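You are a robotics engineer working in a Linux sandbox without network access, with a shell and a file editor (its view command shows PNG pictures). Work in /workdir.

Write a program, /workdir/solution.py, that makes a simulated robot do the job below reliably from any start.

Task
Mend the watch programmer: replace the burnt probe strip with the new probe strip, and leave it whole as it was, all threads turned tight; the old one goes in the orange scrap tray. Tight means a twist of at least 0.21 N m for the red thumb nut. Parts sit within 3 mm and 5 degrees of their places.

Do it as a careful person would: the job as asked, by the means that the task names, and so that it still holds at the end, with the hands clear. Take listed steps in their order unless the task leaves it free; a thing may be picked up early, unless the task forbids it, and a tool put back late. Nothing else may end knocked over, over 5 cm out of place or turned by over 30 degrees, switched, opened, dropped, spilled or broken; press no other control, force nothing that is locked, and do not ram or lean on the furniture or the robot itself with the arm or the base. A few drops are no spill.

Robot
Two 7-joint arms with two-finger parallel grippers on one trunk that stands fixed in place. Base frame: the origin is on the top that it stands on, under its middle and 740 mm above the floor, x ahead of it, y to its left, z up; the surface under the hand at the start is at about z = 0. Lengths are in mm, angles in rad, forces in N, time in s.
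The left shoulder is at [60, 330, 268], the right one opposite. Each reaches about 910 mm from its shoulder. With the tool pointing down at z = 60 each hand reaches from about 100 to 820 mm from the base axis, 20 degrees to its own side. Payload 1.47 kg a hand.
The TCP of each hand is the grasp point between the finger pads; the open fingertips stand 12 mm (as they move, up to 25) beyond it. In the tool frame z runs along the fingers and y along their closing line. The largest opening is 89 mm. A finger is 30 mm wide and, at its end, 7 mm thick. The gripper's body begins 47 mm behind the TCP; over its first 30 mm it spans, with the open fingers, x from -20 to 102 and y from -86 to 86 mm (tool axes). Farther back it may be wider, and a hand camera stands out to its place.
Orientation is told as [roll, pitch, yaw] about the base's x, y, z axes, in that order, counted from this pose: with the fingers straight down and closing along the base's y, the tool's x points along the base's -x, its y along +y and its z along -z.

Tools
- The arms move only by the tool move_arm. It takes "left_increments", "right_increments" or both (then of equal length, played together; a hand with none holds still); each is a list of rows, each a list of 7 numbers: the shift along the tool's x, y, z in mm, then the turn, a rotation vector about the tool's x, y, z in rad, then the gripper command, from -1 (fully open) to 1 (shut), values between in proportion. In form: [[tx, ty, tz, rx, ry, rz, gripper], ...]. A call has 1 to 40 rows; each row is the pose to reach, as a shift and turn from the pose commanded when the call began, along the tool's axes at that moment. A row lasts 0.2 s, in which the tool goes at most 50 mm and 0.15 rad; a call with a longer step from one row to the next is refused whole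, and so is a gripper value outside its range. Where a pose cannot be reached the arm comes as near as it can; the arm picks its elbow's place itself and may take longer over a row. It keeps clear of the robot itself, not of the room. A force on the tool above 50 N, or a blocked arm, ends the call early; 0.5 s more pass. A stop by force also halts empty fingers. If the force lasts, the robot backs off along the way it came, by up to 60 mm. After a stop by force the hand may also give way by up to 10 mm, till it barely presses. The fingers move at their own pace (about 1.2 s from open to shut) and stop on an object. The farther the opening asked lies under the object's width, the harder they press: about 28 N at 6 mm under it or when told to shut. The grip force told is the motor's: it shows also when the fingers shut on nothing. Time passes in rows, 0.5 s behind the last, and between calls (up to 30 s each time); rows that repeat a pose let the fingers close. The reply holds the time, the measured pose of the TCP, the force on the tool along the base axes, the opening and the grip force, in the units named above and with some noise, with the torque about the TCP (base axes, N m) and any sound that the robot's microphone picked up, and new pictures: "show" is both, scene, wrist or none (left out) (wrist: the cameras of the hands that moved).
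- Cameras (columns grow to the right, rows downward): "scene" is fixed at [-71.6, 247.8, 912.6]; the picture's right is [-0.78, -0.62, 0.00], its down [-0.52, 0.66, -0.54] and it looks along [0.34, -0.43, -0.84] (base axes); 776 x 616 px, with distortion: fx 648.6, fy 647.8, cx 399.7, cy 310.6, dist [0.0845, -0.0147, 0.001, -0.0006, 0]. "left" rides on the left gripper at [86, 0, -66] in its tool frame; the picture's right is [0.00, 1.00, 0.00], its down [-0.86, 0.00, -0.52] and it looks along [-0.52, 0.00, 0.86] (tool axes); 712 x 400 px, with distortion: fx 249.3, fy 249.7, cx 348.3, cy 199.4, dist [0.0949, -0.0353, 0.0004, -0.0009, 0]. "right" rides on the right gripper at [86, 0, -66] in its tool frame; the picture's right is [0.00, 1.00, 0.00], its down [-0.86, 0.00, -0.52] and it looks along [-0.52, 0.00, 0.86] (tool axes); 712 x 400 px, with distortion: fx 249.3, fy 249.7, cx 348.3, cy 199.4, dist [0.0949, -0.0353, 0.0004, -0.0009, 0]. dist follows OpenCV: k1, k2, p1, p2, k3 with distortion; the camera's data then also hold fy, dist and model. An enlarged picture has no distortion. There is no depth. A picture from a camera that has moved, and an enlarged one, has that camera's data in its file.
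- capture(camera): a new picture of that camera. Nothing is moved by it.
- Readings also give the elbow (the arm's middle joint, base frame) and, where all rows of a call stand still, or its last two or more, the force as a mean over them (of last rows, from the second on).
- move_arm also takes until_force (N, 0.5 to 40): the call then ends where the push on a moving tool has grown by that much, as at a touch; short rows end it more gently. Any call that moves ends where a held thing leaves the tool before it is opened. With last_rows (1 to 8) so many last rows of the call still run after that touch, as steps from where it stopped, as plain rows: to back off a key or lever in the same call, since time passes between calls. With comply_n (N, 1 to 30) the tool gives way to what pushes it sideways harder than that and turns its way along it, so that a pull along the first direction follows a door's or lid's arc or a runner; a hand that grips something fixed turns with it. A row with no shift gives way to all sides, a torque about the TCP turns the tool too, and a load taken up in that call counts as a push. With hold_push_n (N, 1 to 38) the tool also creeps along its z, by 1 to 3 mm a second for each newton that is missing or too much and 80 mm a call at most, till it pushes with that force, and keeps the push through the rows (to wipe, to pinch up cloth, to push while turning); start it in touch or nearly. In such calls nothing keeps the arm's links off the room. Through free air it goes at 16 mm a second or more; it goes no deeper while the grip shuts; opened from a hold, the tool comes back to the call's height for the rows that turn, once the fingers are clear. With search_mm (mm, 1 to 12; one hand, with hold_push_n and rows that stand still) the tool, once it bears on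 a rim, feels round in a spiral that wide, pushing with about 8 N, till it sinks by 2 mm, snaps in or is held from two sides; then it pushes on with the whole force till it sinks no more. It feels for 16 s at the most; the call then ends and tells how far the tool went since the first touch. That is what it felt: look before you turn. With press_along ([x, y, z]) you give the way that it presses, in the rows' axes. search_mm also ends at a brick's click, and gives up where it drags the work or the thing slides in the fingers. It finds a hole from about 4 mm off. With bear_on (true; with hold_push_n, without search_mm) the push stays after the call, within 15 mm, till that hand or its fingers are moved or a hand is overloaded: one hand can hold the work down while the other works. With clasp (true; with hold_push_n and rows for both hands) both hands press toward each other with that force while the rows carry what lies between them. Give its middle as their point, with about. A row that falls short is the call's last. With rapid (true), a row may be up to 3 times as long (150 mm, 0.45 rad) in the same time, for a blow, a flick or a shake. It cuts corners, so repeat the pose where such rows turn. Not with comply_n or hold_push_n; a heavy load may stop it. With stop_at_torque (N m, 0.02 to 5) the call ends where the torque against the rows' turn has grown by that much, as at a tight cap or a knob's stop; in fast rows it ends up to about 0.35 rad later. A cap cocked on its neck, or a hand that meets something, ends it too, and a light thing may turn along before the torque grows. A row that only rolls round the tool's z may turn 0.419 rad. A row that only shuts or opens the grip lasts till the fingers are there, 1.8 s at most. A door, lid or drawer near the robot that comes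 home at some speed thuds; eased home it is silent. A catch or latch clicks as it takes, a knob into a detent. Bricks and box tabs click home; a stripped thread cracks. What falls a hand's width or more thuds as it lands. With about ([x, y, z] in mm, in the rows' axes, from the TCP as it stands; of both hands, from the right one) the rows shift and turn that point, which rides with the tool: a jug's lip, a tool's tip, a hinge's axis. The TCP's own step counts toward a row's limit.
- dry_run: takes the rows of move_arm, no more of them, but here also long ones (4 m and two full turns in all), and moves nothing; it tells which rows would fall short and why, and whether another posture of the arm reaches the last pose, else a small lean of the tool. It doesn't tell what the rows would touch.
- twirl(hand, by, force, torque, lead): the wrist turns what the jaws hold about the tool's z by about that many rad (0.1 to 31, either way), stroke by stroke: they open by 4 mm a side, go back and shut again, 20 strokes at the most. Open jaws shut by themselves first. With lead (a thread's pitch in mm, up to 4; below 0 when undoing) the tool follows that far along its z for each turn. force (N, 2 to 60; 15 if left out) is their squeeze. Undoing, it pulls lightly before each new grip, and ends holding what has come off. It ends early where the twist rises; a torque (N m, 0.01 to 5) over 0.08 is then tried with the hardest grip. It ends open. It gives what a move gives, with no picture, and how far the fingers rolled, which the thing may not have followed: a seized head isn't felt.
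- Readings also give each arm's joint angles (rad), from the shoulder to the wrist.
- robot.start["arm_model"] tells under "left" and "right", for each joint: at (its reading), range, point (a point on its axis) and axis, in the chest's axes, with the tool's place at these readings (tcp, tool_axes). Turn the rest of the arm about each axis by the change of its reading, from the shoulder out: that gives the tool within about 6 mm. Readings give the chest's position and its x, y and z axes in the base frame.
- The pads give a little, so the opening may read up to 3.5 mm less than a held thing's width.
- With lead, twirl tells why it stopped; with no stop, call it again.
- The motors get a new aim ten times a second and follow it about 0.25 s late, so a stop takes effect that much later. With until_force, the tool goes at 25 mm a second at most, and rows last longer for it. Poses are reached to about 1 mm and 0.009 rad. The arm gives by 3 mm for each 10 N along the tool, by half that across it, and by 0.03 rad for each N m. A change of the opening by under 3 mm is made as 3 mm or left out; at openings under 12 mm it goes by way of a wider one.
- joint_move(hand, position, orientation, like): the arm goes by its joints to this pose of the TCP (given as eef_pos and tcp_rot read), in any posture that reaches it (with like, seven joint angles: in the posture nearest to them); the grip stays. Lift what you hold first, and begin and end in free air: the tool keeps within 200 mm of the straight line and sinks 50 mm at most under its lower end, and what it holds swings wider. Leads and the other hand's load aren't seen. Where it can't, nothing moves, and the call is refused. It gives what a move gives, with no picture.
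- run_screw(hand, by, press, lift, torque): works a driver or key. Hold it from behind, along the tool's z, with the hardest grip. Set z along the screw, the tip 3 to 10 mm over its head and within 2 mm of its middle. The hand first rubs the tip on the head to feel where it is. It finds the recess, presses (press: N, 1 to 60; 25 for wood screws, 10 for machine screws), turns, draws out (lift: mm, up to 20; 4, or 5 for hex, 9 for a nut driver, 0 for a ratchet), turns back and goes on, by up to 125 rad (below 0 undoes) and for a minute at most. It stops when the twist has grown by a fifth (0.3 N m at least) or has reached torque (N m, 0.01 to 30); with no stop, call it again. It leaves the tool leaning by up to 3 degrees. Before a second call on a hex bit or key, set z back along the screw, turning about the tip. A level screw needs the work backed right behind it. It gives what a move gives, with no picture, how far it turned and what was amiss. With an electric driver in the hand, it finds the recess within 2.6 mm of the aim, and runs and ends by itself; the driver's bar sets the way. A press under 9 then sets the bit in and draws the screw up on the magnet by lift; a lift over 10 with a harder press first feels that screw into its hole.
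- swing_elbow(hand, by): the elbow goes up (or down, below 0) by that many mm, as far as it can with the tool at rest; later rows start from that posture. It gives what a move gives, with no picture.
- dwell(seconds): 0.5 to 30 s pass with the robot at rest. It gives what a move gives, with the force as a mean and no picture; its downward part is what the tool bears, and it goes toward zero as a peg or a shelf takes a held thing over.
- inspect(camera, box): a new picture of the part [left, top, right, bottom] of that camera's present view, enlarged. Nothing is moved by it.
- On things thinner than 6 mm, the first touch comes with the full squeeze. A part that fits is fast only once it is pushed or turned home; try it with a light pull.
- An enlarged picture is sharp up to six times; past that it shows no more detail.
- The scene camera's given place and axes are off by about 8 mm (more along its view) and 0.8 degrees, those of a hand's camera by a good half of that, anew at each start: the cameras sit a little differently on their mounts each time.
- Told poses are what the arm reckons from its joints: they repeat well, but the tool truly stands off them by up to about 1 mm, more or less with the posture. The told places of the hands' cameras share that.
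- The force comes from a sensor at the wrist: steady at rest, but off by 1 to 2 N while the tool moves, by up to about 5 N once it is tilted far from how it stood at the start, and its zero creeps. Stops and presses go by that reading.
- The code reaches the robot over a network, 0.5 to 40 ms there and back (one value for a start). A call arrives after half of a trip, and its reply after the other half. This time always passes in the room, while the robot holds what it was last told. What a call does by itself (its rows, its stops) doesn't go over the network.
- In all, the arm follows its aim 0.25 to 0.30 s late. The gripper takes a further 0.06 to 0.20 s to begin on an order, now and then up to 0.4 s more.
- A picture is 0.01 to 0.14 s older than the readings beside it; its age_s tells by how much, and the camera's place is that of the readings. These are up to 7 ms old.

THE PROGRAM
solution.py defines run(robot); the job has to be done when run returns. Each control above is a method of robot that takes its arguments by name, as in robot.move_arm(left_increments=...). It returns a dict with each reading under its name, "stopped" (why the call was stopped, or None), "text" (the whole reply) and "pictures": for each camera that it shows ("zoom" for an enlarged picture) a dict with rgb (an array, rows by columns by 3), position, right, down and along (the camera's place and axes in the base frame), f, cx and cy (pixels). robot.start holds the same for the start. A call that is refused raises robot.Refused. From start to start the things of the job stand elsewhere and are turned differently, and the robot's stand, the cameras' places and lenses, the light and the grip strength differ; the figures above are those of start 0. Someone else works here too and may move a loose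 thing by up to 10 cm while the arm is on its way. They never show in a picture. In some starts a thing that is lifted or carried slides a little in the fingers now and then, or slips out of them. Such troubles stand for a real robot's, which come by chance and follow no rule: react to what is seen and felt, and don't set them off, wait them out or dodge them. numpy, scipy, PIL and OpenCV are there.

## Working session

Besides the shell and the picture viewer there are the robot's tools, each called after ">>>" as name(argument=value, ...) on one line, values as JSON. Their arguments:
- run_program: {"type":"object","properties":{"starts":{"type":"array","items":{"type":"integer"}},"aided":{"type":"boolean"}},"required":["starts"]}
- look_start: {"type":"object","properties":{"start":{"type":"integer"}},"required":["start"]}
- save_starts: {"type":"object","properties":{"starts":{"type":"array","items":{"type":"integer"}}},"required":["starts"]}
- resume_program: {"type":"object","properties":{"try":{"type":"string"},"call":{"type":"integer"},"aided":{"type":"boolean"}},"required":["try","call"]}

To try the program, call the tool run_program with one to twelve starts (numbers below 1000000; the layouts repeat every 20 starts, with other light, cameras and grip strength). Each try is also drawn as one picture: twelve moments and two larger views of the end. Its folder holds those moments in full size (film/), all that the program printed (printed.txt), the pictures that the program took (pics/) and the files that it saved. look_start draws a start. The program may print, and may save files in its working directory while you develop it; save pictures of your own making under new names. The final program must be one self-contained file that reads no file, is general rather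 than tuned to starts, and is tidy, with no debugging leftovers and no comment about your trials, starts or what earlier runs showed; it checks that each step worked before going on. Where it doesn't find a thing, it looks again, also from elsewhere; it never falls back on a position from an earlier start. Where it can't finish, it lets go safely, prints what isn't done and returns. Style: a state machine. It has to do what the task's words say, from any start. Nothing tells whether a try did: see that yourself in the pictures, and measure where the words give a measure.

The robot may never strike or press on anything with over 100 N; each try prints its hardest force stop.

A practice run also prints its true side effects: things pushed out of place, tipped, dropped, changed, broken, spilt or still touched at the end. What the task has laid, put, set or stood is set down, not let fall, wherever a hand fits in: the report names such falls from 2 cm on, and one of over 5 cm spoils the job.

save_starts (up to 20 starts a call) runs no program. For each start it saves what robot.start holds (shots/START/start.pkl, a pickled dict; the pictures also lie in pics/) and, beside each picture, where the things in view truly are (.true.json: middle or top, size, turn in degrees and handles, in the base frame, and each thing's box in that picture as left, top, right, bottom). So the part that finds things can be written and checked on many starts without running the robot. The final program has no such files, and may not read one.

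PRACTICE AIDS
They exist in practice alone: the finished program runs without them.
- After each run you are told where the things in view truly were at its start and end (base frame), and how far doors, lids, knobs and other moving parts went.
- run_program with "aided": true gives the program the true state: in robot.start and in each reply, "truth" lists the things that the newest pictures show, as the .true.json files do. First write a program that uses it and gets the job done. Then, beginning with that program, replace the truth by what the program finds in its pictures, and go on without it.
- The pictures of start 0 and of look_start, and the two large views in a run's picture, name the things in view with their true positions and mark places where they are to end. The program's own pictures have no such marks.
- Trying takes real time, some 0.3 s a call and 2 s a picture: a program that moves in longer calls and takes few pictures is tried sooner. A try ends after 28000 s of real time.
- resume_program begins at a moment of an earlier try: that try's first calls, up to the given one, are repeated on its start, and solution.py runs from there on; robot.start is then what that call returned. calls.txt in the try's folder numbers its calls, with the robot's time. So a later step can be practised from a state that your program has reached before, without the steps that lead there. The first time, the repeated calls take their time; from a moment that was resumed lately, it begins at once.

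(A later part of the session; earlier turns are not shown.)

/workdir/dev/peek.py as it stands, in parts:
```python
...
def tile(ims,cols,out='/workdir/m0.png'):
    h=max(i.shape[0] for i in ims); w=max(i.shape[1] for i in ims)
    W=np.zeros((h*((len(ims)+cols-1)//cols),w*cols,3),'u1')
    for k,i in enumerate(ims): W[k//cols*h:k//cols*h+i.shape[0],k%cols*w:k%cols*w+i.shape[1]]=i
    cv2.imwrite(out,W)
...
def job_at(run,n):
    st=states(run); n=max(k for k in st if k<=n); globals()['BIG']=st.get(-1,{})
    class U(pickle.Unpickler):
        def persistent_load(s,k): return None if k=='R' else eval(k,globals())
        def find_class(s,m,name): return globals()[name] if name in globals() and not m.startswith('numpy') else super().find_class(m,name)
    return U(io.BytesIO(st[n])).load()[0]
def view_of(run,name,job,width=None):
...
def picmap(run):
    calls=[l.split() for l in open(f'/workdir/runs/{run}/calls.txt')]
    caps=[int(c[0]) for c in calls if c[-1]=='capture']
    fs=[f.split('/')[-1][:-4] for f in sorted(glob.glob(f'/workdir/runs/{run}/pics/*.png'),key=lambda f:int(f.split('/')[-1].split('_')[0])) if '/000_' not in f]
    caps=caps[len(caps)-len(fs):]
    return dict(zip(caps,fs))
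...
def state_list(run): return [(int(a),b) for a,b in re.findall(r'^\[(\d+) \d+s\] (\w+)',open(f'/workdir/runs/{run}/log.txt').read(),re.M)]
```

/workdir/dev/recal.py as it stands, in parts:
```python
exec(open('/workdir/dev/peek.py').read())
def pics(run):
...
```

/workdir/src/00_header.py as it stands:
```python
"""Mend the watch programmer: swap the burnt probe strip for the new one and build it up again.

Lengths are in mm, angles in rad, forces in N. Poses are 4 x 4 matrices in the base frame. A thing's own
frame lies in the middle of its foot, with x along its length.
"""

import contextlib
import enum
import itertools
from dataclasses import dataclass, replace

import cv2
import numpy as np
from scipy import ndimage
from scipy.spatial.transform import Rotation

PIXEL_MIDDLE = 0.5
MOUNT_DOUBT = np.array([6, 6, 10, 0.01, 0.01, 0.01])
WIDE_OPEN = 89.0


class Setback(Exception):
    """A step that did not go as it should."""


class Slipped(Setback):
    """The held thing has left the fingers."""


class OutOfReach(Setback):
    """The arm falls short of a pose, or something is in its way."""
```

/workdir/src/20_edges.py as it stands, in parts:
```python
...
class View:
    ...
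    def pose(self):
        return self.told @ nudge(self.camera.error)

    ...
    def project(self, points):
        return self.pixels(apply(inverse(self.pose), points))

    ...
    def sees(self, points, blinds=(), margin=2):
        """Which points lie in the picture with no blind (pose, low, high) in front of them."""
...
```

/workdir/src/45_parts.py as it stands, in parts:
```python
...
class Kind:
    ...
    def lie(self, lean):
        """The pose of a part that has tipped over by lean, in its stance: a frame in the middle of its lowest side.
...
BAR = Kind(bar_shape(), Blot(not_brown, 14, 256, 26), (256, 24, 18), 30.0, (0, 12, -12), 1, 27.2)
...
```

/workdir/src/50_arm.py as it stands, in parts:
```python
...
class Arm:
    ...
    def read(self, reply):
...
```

View /workdir/m0.png

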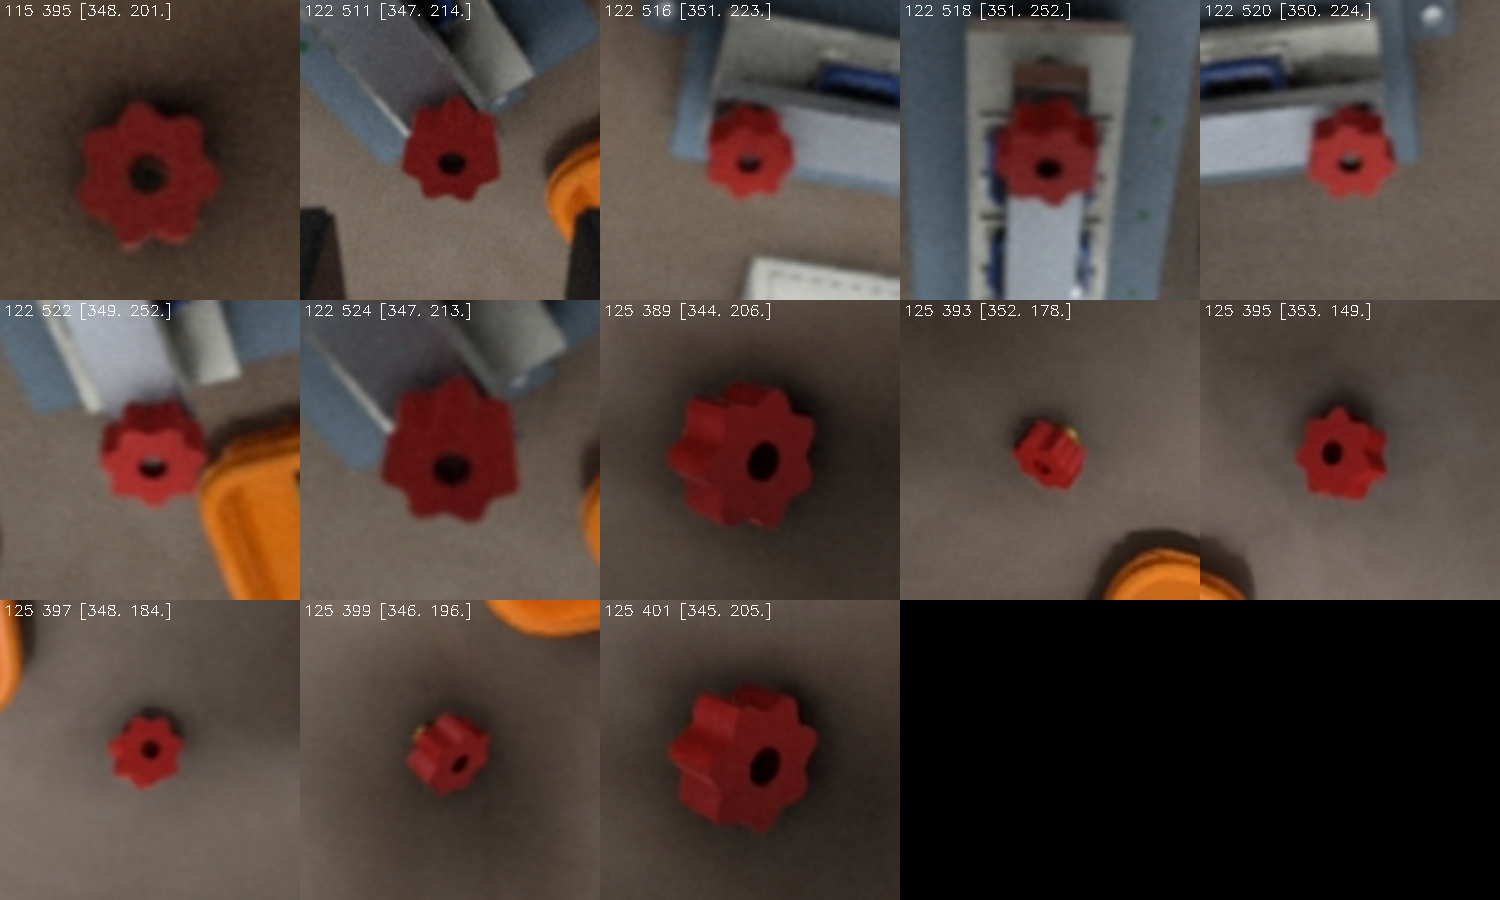

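```bash
cd /workdir && cat > /tmp/c8.py <<'EOF'
exec(open('/workdir/dev/peek.py').read())
ims=[]
for run in ('052_start115','052_start116','053_start125'):
    m=picmap(run); L=state_list(run); job=job_at(run,300); nut=job.room.parts[1]; p=nut.pose[:3,3]+(0,0,10); print(run,p)
    last=[c for c,s in L if s=='RECOVER'][0]; row=[]
    for c in m:
        if 85<c<=last:
            v=view_of(run,m[c],job,60)
            if v.sees(p[None],margin=12)[0] and np.linalg.norm(v.pose[:3,3]-p)<520:
                u=v.project(p); w=int(249*150/np.linalg.norm(v.pose[:3,3]-p))
                im=cv2.resize(cv2.getRectSubPix(v.rgb[...,::-1].astype('u1').copy(),(w,w),(float(u[0]),float(u[1]))),(150,150),interpolation=cv2.INTER_CUBIC)
                st=[s for k,s in L if k<c][-1]
                cv2.putText(im,f'{c} {st} {m[c][-5:]}',(3,12),0,.4,(255,255,255)); cv2.drawMarker(im,(75,75),(0,255,255),0,8); row.append(im)
    if len(row)>20: row=[row[int(k)] for k in np.linspace(0,len(row)-1,20)]
    ims+=row+[np.zeros((150,150,3),'u1')]*(20-len(row))
tile(ims,10)
EOF
python3 /tmp/c8.py
```

```text
052_start115 [ 192.09 -536.67   10.  ]
052_start116 [ 191.   -536.64   10.  ]
053_start125 [ 247.53 -500.51   10.  ]
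```

View /workdir/m0.png

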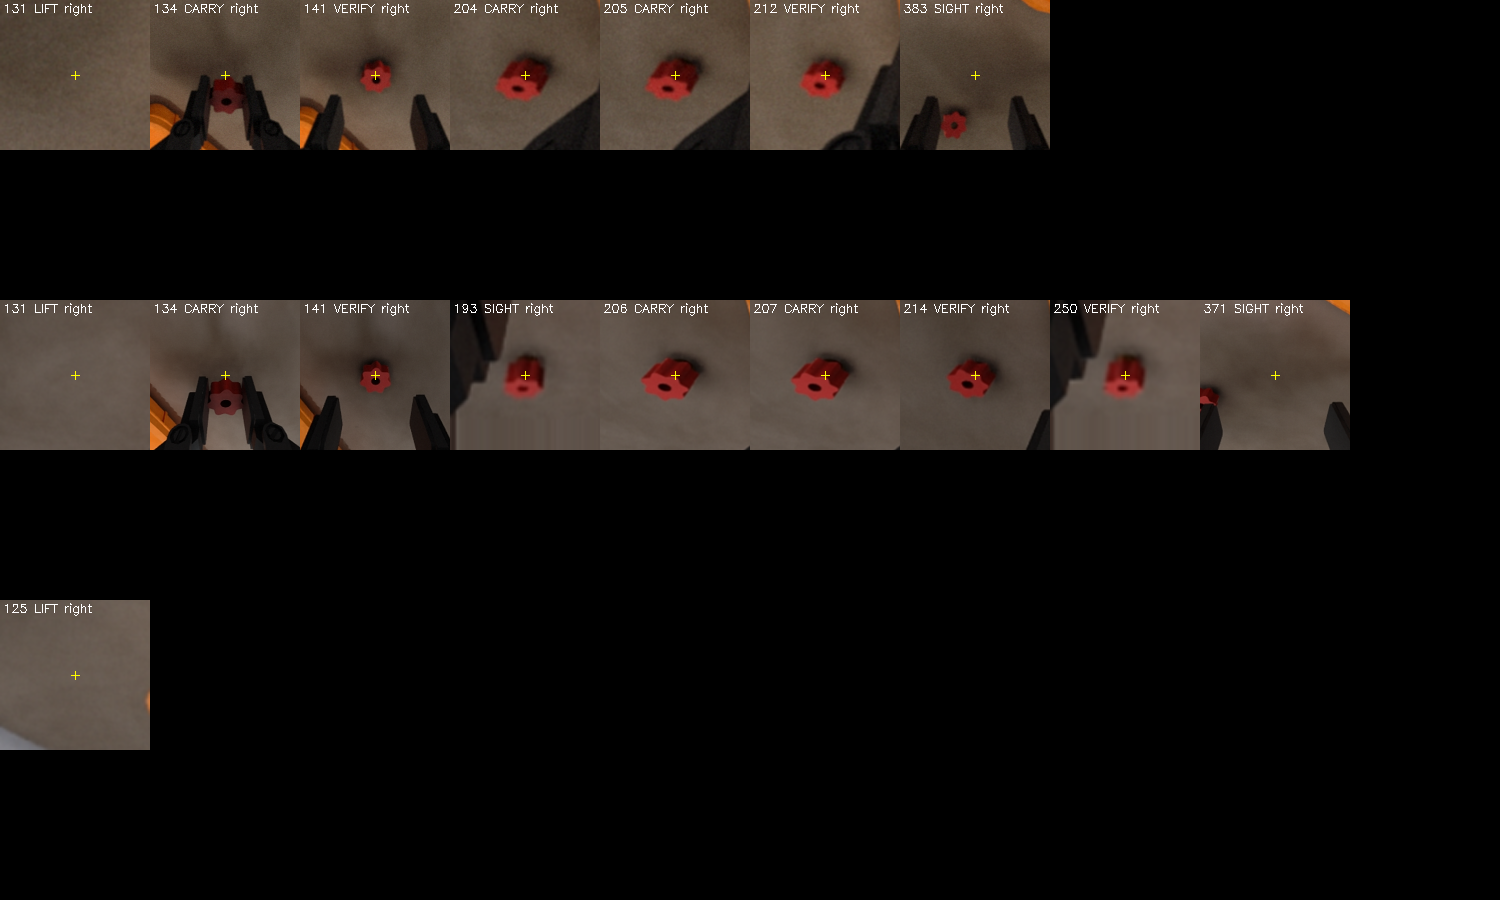

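```bash
cd /workdir && sed -n '378,384p' runs/052_start115/calls.txt; sed -n '366,372p' runs/052_start116/calls.txt; grep -v "   fit\|turns\|hold\|share" runs/053_start125/log.txt | sed -n '/right thumb nut/,/clamp bar/p' | cut -c1-140 | head -40; cat dev/ik.py | head -60
```

```text
378 647.3 s capture
379 649.3 s move_arm
380 652.2 s joint_move
381 654.7 s joint_move
382 657.2 s move_arm
383 657.2 s capture
384 658.1 s move_arm
366 660.5 s capture
367 662.7 s move_arm
368 665.6 s joint_move
369 668.0 s joint_move
370 670.6 s move_arm
371 670.6 s capture
372 672.2 s move_arm
[88 202s] SIGHT right thumb nut right tool [-0. -0.] roll -1.8 -> TABLE [ 240. -520.] -157 roll -1.4
   off [[-0.1, -0.5, -0.0], [-0.1, -0.5, -0.0]]
[90 206s] GRASP  
   seen 0.99 [-0.13 -0.07 -0.16]
[99 214s] UNSCREW  
[123 294s] LIFT  
[125 295s] CARRY  
   !! 127 stopped in row 9 (right hand): the held thing left the tool; the commanded pose is now the measured one
Setback in CARRY: it slipped out of the right hand
[127 306s] RECOVER  
[129 308s] FIND  
   way 1375 1.0 [ 247.53 -500.51   -1.31] 154 0.0 0.0
Done: right thumb nut on the table.
[137 324s] SIGHT clamp bar right tool [0. 0.] roll 0.6 -> TABLE [160.  72.] -90 roll 0.3
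[387 720s] SIGHT right thumb nut right tool [ 0. -0.] roll 1.4 -> SEAT [ 281. -120.] -98 roll 1.8
Setback in SIGHT: the right thumb nut isn't where it was
[389 728s] RECOVER  
[391 730s] FIND  
   way 1329 1.0 [ 247.53 -500.51   -2.07] 138 0.0 0.0
[399 751s] SIGHT right thumb nut right tool [ 0. -0.] roll 1.6 -> SEAT [ 281. -120.] -124 roll 1.8
Setback in SIGHT: the right thumb nut isn't where it was
[401 758s] RECOVER  
[403 761s] FIND  
   !! 410 stopped in row 14 (right hand): the arm was blocked (forearm on something outside); the commanded pose is now the measured one ([-
   way 1399 1.0 [ 247.03 -500.01   -2.07] 111 0.0 0.0
[411 785s] SIGHT right thumb nut right tool [ 0. -0.] roll 1.5 -> SEAT [ 281. -120.] -149 roll 1.8
Setback in SIGHT: the right thumb nut isn't where it was
[413 792s] RECOVER  
[415 795s] FIND  
   !! 422 stopped in row 18 (right hand): the arm was blocked; the commanded pose is now the measured one ([-165.0, -496.1, 369.0], [0.485, 
   way 1402 1.0 [ 247.03 -500.01   -2.07] 83 0.0 0.0
[423 820s] SIGHT right thumb nut right tool [0. 0.] roll 1.5 -> SEAT [ 281. -120.] -175 roll 1.8
Setback in SIGHT: the right thumb nut isn't where it was
[425 827s] RECOVER  
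[427 829s] FIND  
   way 1331 1.0 [ 247.03 -500.01    0.43] 138 0.0 0.0
[435 849s] SIGHT right thumb nut right tool [ 0. -0.] roll 1.6 -> SEAT [ 281. -120.] -124 roll 1.8
Setback in SIGHT: the right thumb nut isn't where it was
[437 858s] RECOVER  
[439 860s] FIND  
import pickle, numpy as np, glob
exec(open('/workdir/src/00_header.py').read()); exec(open('/workdir/src/10_frames.py').read())
from scipy.optimize import least_squares
st=pickle.load(open(sorted(glob.glob('/workdir/shots/*/start.pkl'))[0],'rb'))
def fk(side,q):
    m=st['arm_model'][side]; T=np.eye(4); pts=[]
    for a,p,ax,qq in zip(m['at'],m['point'],m['axis'],q):
        pts.append(apply(T,p)+st['chest position'])
        T=T@shift(*p)@frame(axes=turn(np.array(ax)*(qq-a)))@shift(*-np.array(p))
    return shift(*st['chest position'])@T@frame(m['tcp'],np.array(m['tool_axes']).T), pts
def ik(side,goal,q0):
    def r(x):
        q=np.r_[x[:2],0,x[2:]]; d=inverse(goal)@fk(side,q)[0]
        return np.r_[d[:3,3],200*rotvec(d[:3,:3])]
    s=least_squares(r,np.r_[q0[:2],q0[3:]]); return np.r_[s.x[:2],0,s.x[2:]], s.cost
if __name__=='__main__':
    np.set_printoptions(precision=2,suppress=True,linewidth=200)
    for side in ('left','right'):
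        m=st['arm_model'][side]; print(side, m['axis'][0], fk(side,st[side+'_joint angles'])[0].round(2), st[side+'_eef_pos'], st[side+'_tcp_rot'])
    for yaw in np.radians([-90,-60,-30,0,30,60]):
      for x in (340,420):
        out=[]
        for side,s,facing in (('right',-1,0),('left',1,np.pi)):
            g=flat(x,0,200,yaw)@shift(35*-s)@spin(x=-s*np.pi/4)@downward(0,0,0,facing)
            m=st['arm_model'][side]; base=np.add(m['point'][0],st['chest position'])[:2]; mir=np.sign(m['axis'][0][2])
            w=apply(g,(0,0,-250)); b=np.arctan2(*(w[:2]-base)[::-1]); roll=wrap(heading(g)-b)
            q,c=ik(side,g,[mir*b,0,0,2,0,1.2,-mir*roll]); out.append(f"{side} {q} c{c:.0f} roll {roll:.2f}")
        print(round(np.degrees(yaw)),x,' | '.join(out))
```

```bash
cd /workdir && cat > /tmp/c9.py <<'EOF'
exec(open('/workdir/dev/peek.py').read())
ims=[]
run='053_start129'; m=picmap(run); job=job_at(run,339); pose=job.part.pose@BAR.lie(job.part.lean)
for c in m:
    if 289<c<=297 or 331<c<=339:
        v=view_of(run,m[c],job,46); u=v.project(np.array((345,-115,12.)))
        im=cv2.resize(cv2.getRectSubPix(v.rgb[...,::-1].astype('u1').copy(),(340,260),(float(u[0]),float(u[1]))),None,fx=1.3,fy=1.3,interpolation=cv2.INTER_CUBIC)
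        cv2.putText(im,f'{c} {v.pose[:3,3].round()}',(3,15),0,.5,(255,255,255)); ims.append(im)
tile(ims,4)
EOF
python3 /tmp/c9.py
```

```text
(no output)
```

View /workdir/m0.png

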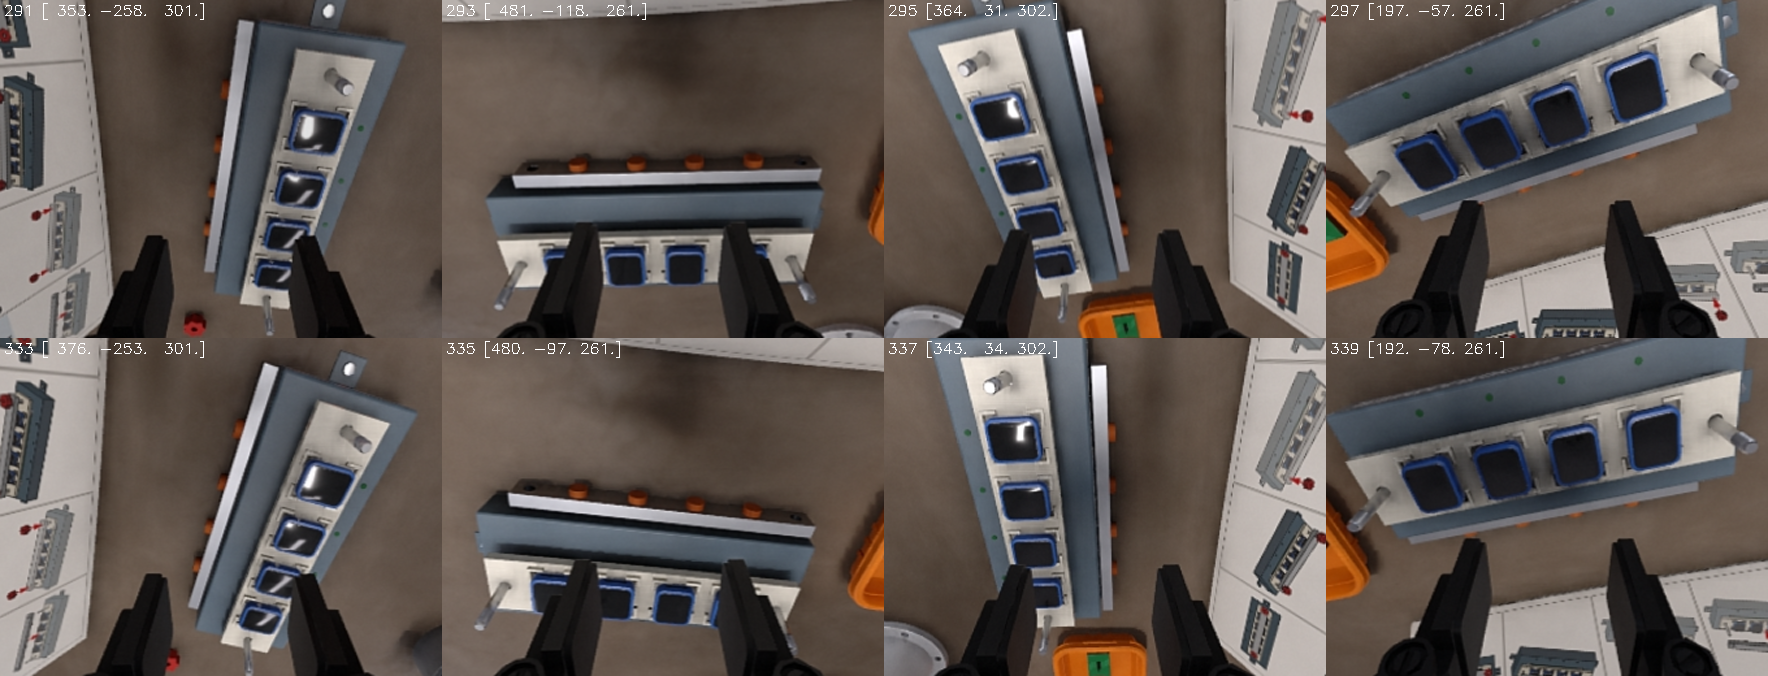

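```bash
cd /workdir && wc -l src/* && cat src/00_header* src/10_frames* src/20_edges*
```

```text
    31 src/00_header.py
   107 src/10_frames.py
   243 src/20_edges.py
   103 src/30_shapes.py
   186 src/40_colours.py
   171 src/45_parts.py
   145 src/47_seek.py
   177 src/50_arm.py
    98 src/55_wrench.py
   243 src/60_planning.py
   855 src/70_job.py
  2359 total
"""Mend the watch programmer: swap the burnt probe strip for the new one and build it up again.

Lengths are in mm, angles in rad, forces in N. Poses are 4 x 4 matrices in the base frame. A thing's own
frame lies in the middle of its foot, with x along its length.
"""

import contextlib
import enum
import itertools
from dataclasses import dataclass, replace

import cv2
import numpy as np
from scipy import ndimage
from scipy.spatial.transform import Rotation

PIXEL_MIDDLE = 0.5
MOUNT_DOUBT = np.array([6, 6, 10, 0.01, 0.01, 0.01])
WIDE_OPEN = 89.0


class Setback(Exception):
    """A step that did not go as it should."""


class Slipped(Setback):
    """The held thing has left the fingers."""


class OutOfReach(Setback):
    """The arm falls short of a pose, or something is in its way."""


# ---------------------------------------------------------------- frames

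UP = np.array([0.0, 0.0, 1.0])
TOOL_AT_ZERO = np.diag([-1.0, 1.0, -1.0])


def wrap(angle):
    return (angle + np.pi) % (2 * np.pi) - np.pi


def turn(rotvec):
    return Rotation.from_rotvec(np.array(rotvec, float)).as_matrix()


def rotvec(matrix):
    return Rotation.from_matrix(matrix).as_rotvec()


def frame(position=(0, 0, 0), axes=None):
    pose = np.eye(4)
    pose[:3, 3] = position
    if axes is not None:
        pose[:3, :3] = axes
    return pose


def shift(x=0.0, y=0.0, z=0.0):
    return frame((x, y, z))


def spin(x=0.0, y=0.0, z=0.0):
    return frame(axes=turn((x, y, z)))


def flat(x, y, z, yaw):
    return frame((x, y, z), turn((0, 0, yaw)))


def nudge(six):
    """The pose of a shift and a rotation vector."""
    return frame(six[:3], turn(six[3:]))


def inverse(pose):
    return frame(-pose[:3, :3].T @ pose[:3, 3], pose[:3, :3].T)


def apply(pose, points):
    return np.asarray(points, float) @ pose[:3, :3].T + pose[:3, 3]


def heading(pose):
    return np.arctan2(pose[1, 0], pose[0, 0])


def at_height(pose, z):
    return frame((pose[0, 3], pose[1, 3], z), pose[:3, :3])


def raised(pose, by):
    return shift(z=by) @ pose


def levelled(pose, z):
    return flat(*pose[:2, 3], z, heading(pose))


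def facing_like(pose, other):
    """The pose, turned end for end if that brings its heading nearer to the other's."""
    return pose @ spin(z=np.pi * (abs(wrap(heading(pose) - heading(other))) > np.pi / 2))


def tilt(pose):
    return float(np.arccos(np.clip(pose[2, 2], -1, 1)))


def apart(a, b):
    """Level distance between two poses or points."""
    a, b = (np.asarray(p, float) for p in (a, b))
    a, b = (p[:2, 3] if p.ndim == 2 else p[:2] for p in (a, b))
    return float(np.linalg.norm(a - b))


def downward(x, y, z, azimuth):
    """A tool pose with the fingers down and the camera on the side of the azimuth."""
    return flat(x, y, z, azimuth) @ spin(x=np.pi)


def grown(boxes, margin):
    """Boxes (pose, low, high), larger by the margin on all sides."""
    return [(pose, np.subtract(low, margin), np.add(high, margin)) for pose, low, high, *_ in boxes]


def hollow(pose, low, high, thickness):
    """The four walls of a box that stands about its pose."""
    walls = [((low[0], high[1] - thickness, 0), high), ((high[0] - thickness, low[1], 0), high)]
    return [(pose @ spin(z=side), *wall, 0) for side in (0, np.pi) for wall in walls]


def is_within(points, boxes):
    inside = np.zeros(points.shape[:-1], bool)
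    for pose, low, high, *_ in boxes:
        local = apply(inverse(pose), points)
        inside |= np.all((local > low) & (local < high), -1)
    return inside


# ---------------------------------------------------------------- pictures and edge fitting

class Camera:
    """What is learnt about a camera: its error on the mount, in its own axes, and how it sees the table."""

    def __init__(self):
        self.error = np.zeros(6)
        self.table = None


class View:
    """A picture, with the pose that it was taken from and the boxes that block its sight."""

    def __init__(self, picture, camera, blinds=()):
        self.rgb = np.asarray(picture["rgb"], np.float32)
        self.smooth = cv2.GaussianBlur(self.rgb, (0, 0), 0.8)
        self.size = np.array(self.rgb.shape[1::-1])
        axes = np.column_stack([picture[key] for key in ("right", "down", "along")])
        self.told = frame(picture["position"], turn(rotvec(axes)))
        self.focal = np.array([picture["f"], picture.get("fy", picture["f"])])
        self.centre = np.array([picture["cx"], picture["cy"]]) - PIXEL_MIDDLE
        self.lens = np.array(picture.get("dist", np.zeros(5)), float)
        self.camera = camera
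        self.blinds = list(blinds)

    @property
    def pose(self):
        return self.told @ nudge(self.camera.error)

    def pixels(self, local):
        """Pixels of points in the camera's axes; far off the picture for what it can't see."""
        depth = np.maximum(local[..., 2], 1e-3)
        x, y = local[..., 0] / depth, local[..., 1] / depth
        k1, k2, p1, p2, k3 = self.lens
        r2 = x * x + y * y
        bend = 1 + r2 * (k1 + r2 * (k2 + r2 * k3))
        bent = np.stack([x * bend + 2 * p1 * x * y + p2 * (r2 + 2 * x * x),
                         y * bend + 2 * p2 * x * y + p1 * (r2 + 2 * y * y)], -1)
        return np.where((r2 < 2.9)[..., None], bent * self.focal + self.centre, -1e4)

    def project(self, points):
        return self.pixels(apply(inverse(self.pose), points))

    def on_level(self, pixels, z):
        """Where the rays of these pixels meet the level z."""
        matrix = np.array([[self.focal[0], 0, self.centre[0]], [0, self.focal[1], self.centre[1]], [0, 0, 1]])
        plain = cv2.undistortPoints(np.asarray(pixels, float).reshape(-1, 1, 2), matrix, self.lens)[:, 0]
        pose = self.pose
        rays = np.column_stack([plain, np.ones(len(plain))]) @ pose[:3, :3].T
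        return pose[:3, 3] + rays * (z - pose[2, 3]) / np.minimum(rays[:, 2:], -1e-3)

    def sees(self, points, blinds=(), margin=2):
        """Which points lie in the picture with no blind (pose, low, high) in front of them."""
        pixels = self.project(points)
        clear = np.all((pixels >= margin) & (pixels < self.size - 1 - margin), -1)
        for pose, low, high in self.blinds + list(blinds):
            back = inverse(pose)
            eye = apply(back, self.pose[:3, 3])
            rays = apply(back, points) - eye
            rays[np.abs(rays) < 1e-9] = 1e-9
            near, far = (np.array(low) - eye) / rays, (np.array(high) - eye) / rays
            enter, leave = np.minimum(near, far).max(-1), np.maximum(near, far).min(-1)
            clear &= ~((enter < leave) & (enter < 1) & (leave > 0))
        return clear

    def clear(self, blinds=()):
        """A picture that is 1 where nothing blocks the sight of the table."""
        pixels = np.stack(np.meshgrid(*(np.linspace(0, side - 1, side // 4) for side in self.size)), -1)
        clear = self.sees(self.on_level(pixels, 0), blinds).reshape(pixels.shape[:2])
        return cv2.resize(clear.astype(np.float32), tuple(map(int, self.size)))

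    def sample(self, image, pixels):
        return cv2.remap(image, pixels.astype(np.float32), None, cv2.INTER_LINEAR, borderMode=cv2.BORDER_REPLICATE)


class Shape:
    """A thing's visible edges, as points with a tangent and the normals of the faces that show them."""

    def __init__(self):
        self.edges = np.zeros((0, 4, 3))
        self.solids = []

    def line(self, start, end, face, other=None, spacing=4.0):
        start, end = np.array(start, float), np.array(end, float)
        length = np.linalg.norm(end - start)
        count = int(np.clip(length / spacing, 5, 40))
        rows = [(start + (end - start) * t, (end - start) / length, face, face if other is None else other)
                for t in (np.arange(count) + 1.0) / (count + 1)]
        self.edges = np.concatenate([self.edges, np.array(rows, float)])
        return self

    def loop(self, points, face=UP):
        """A closed, smooth outline of a flat face."""
        tangents = np.roll(points, -1, 0) - np.roll(points, 1, 0)
        tangents /= np.linalg.norm(tangents, axis=1)[:, None]
        faces = np.tile(face, (len(points), 1))
        self.edges = np.concatenate([self.edges, np.stack([points, tangents, faces, faces], 1)])
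        return self

    def circle(self, x, y, z, radius, count=12, face=UP):
        angles = np.arange(count) * 2 * np.pi / count
        return self.loop(np.column_stack([x + radius * np.cos(angles), y + radius * np.sin(angles),
                                          np.full(count, z)]), face)

    def solid(self, low, high):
        self.solids.append((np.array(low) + 0.3, np.array(high) - 0.3))
        return self

    def block(self, length, width, foot, top, foot_edges=True):
        ring = np.array([(-1, -1, 0), (1, -1, 0), (1, 1, 0), (-1, 1, 0)]) * (length / 2, width / 2, 0)
        for start, end in zip(ring, np.roll(ring, -1, 0)):
            outward = (start + end) / np.linalg.norm(start + end)
            self.line(start + top * UP, end + top * UP, UP, outward)
            if foot_edges:
                self.line(start + foot * UP, end + foot * UP, outward, spacing=12.0)
            self.line(start + foot * UP, end + foot * UP, -UP)
        return self.solid((-length / 2, -width / 2, foot), (length / 2, width / 2, top))

    def add(self, other, x=0.0, z=0.0):
        edges = other.edges.copy()
        edges[:, 0] += (x, 0, z)
        self.edges = np.concatenate([self.edges, edges])
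        self.solids += [(low + (x, 0, z), high + (x, 0, z)) for low, high in other.solids]
        return self


class Scan:
    """How sharp the picture's steps are across each visible edge point, up to reach mm from it."""

    STEP = 0.5

    def __init__(self, view, shape, pose, reach):
        self.view = view
        points = apply(pose, shape.edges[:, 0])
        tangents, faces, others = (shape.edges[:, k] @ pose[:3, :3].T for k in (1, 2, 3))
        sight = view.pose[:3, 3] - points
        distance = np.linalg.norm(sight, axis=1)
        facing = np.maximum((sight * faces).sum(1), (sight * others).sum(1)) / distance
        keep = (facing > 0.12) & view.sees(points, [(pose, *solid) for solid in shape.solids], margin=4)
        self.count = int(keep.sum())
        if not self.count:
            return
        self.local = shape.edges[keep, 0]
        self.lengthwise = np.abs(shape.edges[keep, 1, 0]) > 0.95
        self.origin = view.project(points[keep])
        along = view.project(points[keep] + 0.2 * tangents[keep]) - self.origin
        along /= np.linalg.norm(along, axis=1)[:, None] + 1e-9
        self.across = along[:, ::-1] * (1, -1)
        self.scale = view.focal[0] / apply(inverse(view.pose), points[keep])[:, 2]
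        self.half = int(min(reach * self.scale.max() + 3, 90) / self.STEP)
        self.offsets = np.arange(-self.half, self.half + 1) * self.STEP
        pixels = self.origin[:, None] + self.across[:, None] * self.offsets[:, None]
        colours = sum(view.sample(view.smooth, pixels + side * along[:, None]) for side in (-1.5, 0, 1.5)) / 3
        self.steps = np.linalg.norm(np.gradient(colours, self.STEP, axis=1), axis=2)
        self.dazzled = colours[:, np.abs(self.offsets) <= 2].min((1, 2)) > 245

    def offset(self, pose, error):
        """How far across its edge each point lies, in pixels, with this pose and camera error."""
        local = apply(inverse(self.view.told @ nudge(error)) @ pose, self.local)
        return ((self.view.pixels(local) - self.origin) * self.across).sum(1)

    def slopes(self, pose, of_camera=False):
        error = self.view.camera.error
        tiny = np.diag([1e-2] * 3 + [1e-4] * 3)
        moved = [self.offset(pose, error + d) if of_camera else self.offset(pose @ nudge(d), error) for d in tiny]
        return (np.column_stack(moved) - self.offset(pose, error)[:, None]) / tiny.diagonal()

    def peaks(self):
        inner = self.steps[:, 1:-1]
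        tops = (inner >= self.steps[:, :-2]) & (inner > self.steps[:, 2:]) & (inner > 2.5)
        return np.pad(np.where(tops, inner / (inner + 8), 0), ((0, 0), (1, 1)))

    def match(self, tolerance):
        """The likeliest step near each point: its offset in pixels and a weight."""
        width = np.maximum(tolerance * self.scale, 0.8)[:, None]
        merit = self.peaks() * np.exp(-0.5 * (self.offsets / width) ** 2)
        rows, best = np.arange(self.count), np.clip(merit.argmax(1), 1, 2 * self.half - 1)
        before, top, after = (self.steps[rows, best + k] for k in (-1, 0, 1))
        finer = np.clip(0.5 * (before - after) / np.minimum(before - 2 * top + after, -1e-6), -1, 1)
        return self.offsets[best] + finer * self.STEP, merit[rows, best]

    def fits(self, miss, merit):
        return (merit > 0.05) & (np.abs(miss) < np.maximum(0.6 * self.scale, 0.8))


def vote(shape, pose, views, spans, pitch=1.5):
    """The pose, on a grid of spans about the given one, that lays most edges on steps of the pictures."""
    length, width = np.abs(shape.edges[:, 0, :2]).max(0)
    levers = np.array([1, 1, 1, width, length, max(length, width)])
    units = pitch / levers
    axes = [np.arange(-round(span / unit), round(span / unit) + 1) * unit for span, unit in zip(spans, units)]
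    grid = np.stack(np.meshgrid(*axes, indexing="ij"), -1).reshape(-1, 6).astype(np.float32)
    reach = max(spans[:3]) + max(levers[3:] * spans[3:]) + pitch
    votes = np.zeros(len(grid))
    for view in views:
        scan = Scan(view, shape, pose, reach)
        if not scan.count:
            continue
        blur = 0.6 * pitch * np.median(scan.scale) / scan.STEP
        lobe = -0.5 * (np.arange(-int(2 * blur) - 1, int(2 * blur) + 2) / blur) ** 2
        merit = np.exp(ndimage.grey_dilation(np.log(scan.peaks() + 1e-6), structure=lobe[None]))
        for row, slope in zip(merit, scan.slopes(pose).astype(np.float32)):
            votes += row[np.clip(np.rint(grid @ slope / scan.STEP).astype(int) + scan.half, 0, 2 * scan.half)]
    return pose @ nudge(grid[np.argmax(votes - 1e-3 * np.abs(grid / units).sum(1))])


def refine(shape, pose, views, freedom, tolerances=(1.5, 1.0, 0.6, 0.4), camera=None, seeds=None):
    """Fit the pose to the edges, and with a camera its error too. Gives the pose and the share that fits.

    freedom holds the pose's expected errors in its own axes; seeds, a pose for each view to start matching from.
    The edges along the thing make up only half of the share, as they also fit where it is shifted lengthwise.
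    """
    doubt = np.r_[np.maximum(freedom, 1e-7), MOUNT_DOUBT if camera else np.full(6, 1e-7)]
    change = np.r_[np.zeros(6), camera.error if camera else np.zeros(6)]
    share = 0.0
    for tolerance in tolerances:
        scans = [Scan(view, shape, seed, 3 * tolerance) for view, seed in zip(views, seeds or [pose] * len(views))]
        found = [(scan, *scan.match(tolerance)) for scan in scans if scan.count]
        if not found:
            return pose, 0.0
        for sweep in range(4):
            normal, pull, fits = np.diag(doubt ** -2.0), -change / doubt ** 2, []
            for scan, offsets, merit in found:
                miss = offsets - scan.offset(pose, scan.view.camera.error)
                slopes = np.hstack([scan.slopes(pose),
                                    scan.slopes(pose, True) if camera else np.zeros((scan.count, 6))])
                width = np.maximum(0.5 * tolerance * scan.scale, 0.4) * (30 if seeds and sweep == 0 else 1)
                weight = merit / (1 + (miss / width) ** 2) / np.maximum(0.5 * scan.scale, 1.0) ** 2
                normal += slopes.T @ (slopes * weight[:, None])
                pull += slopes.T @ (weight * miss)
                fits.append(scan.fits(miss, merit))
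            step = np.linalg.solve(normal, pull)
            change += step
            pose = pose @ nudge(step[:6])
            if camera:
                camera.error = change[6:].copy()
        fits = np.concatenate(fits)
        lengthwise, counts = np.hstack([(scan.lengthwise, 1 - 0.7 * scan.dazzled) for scan, _, _ in found])
        share = np.mean([fits[lengthwise == k].sum() / max(counts[lengthwise == k].sum(), 8) for k in (0, 1)])
        seeds = None
    return pose, float(share)
```

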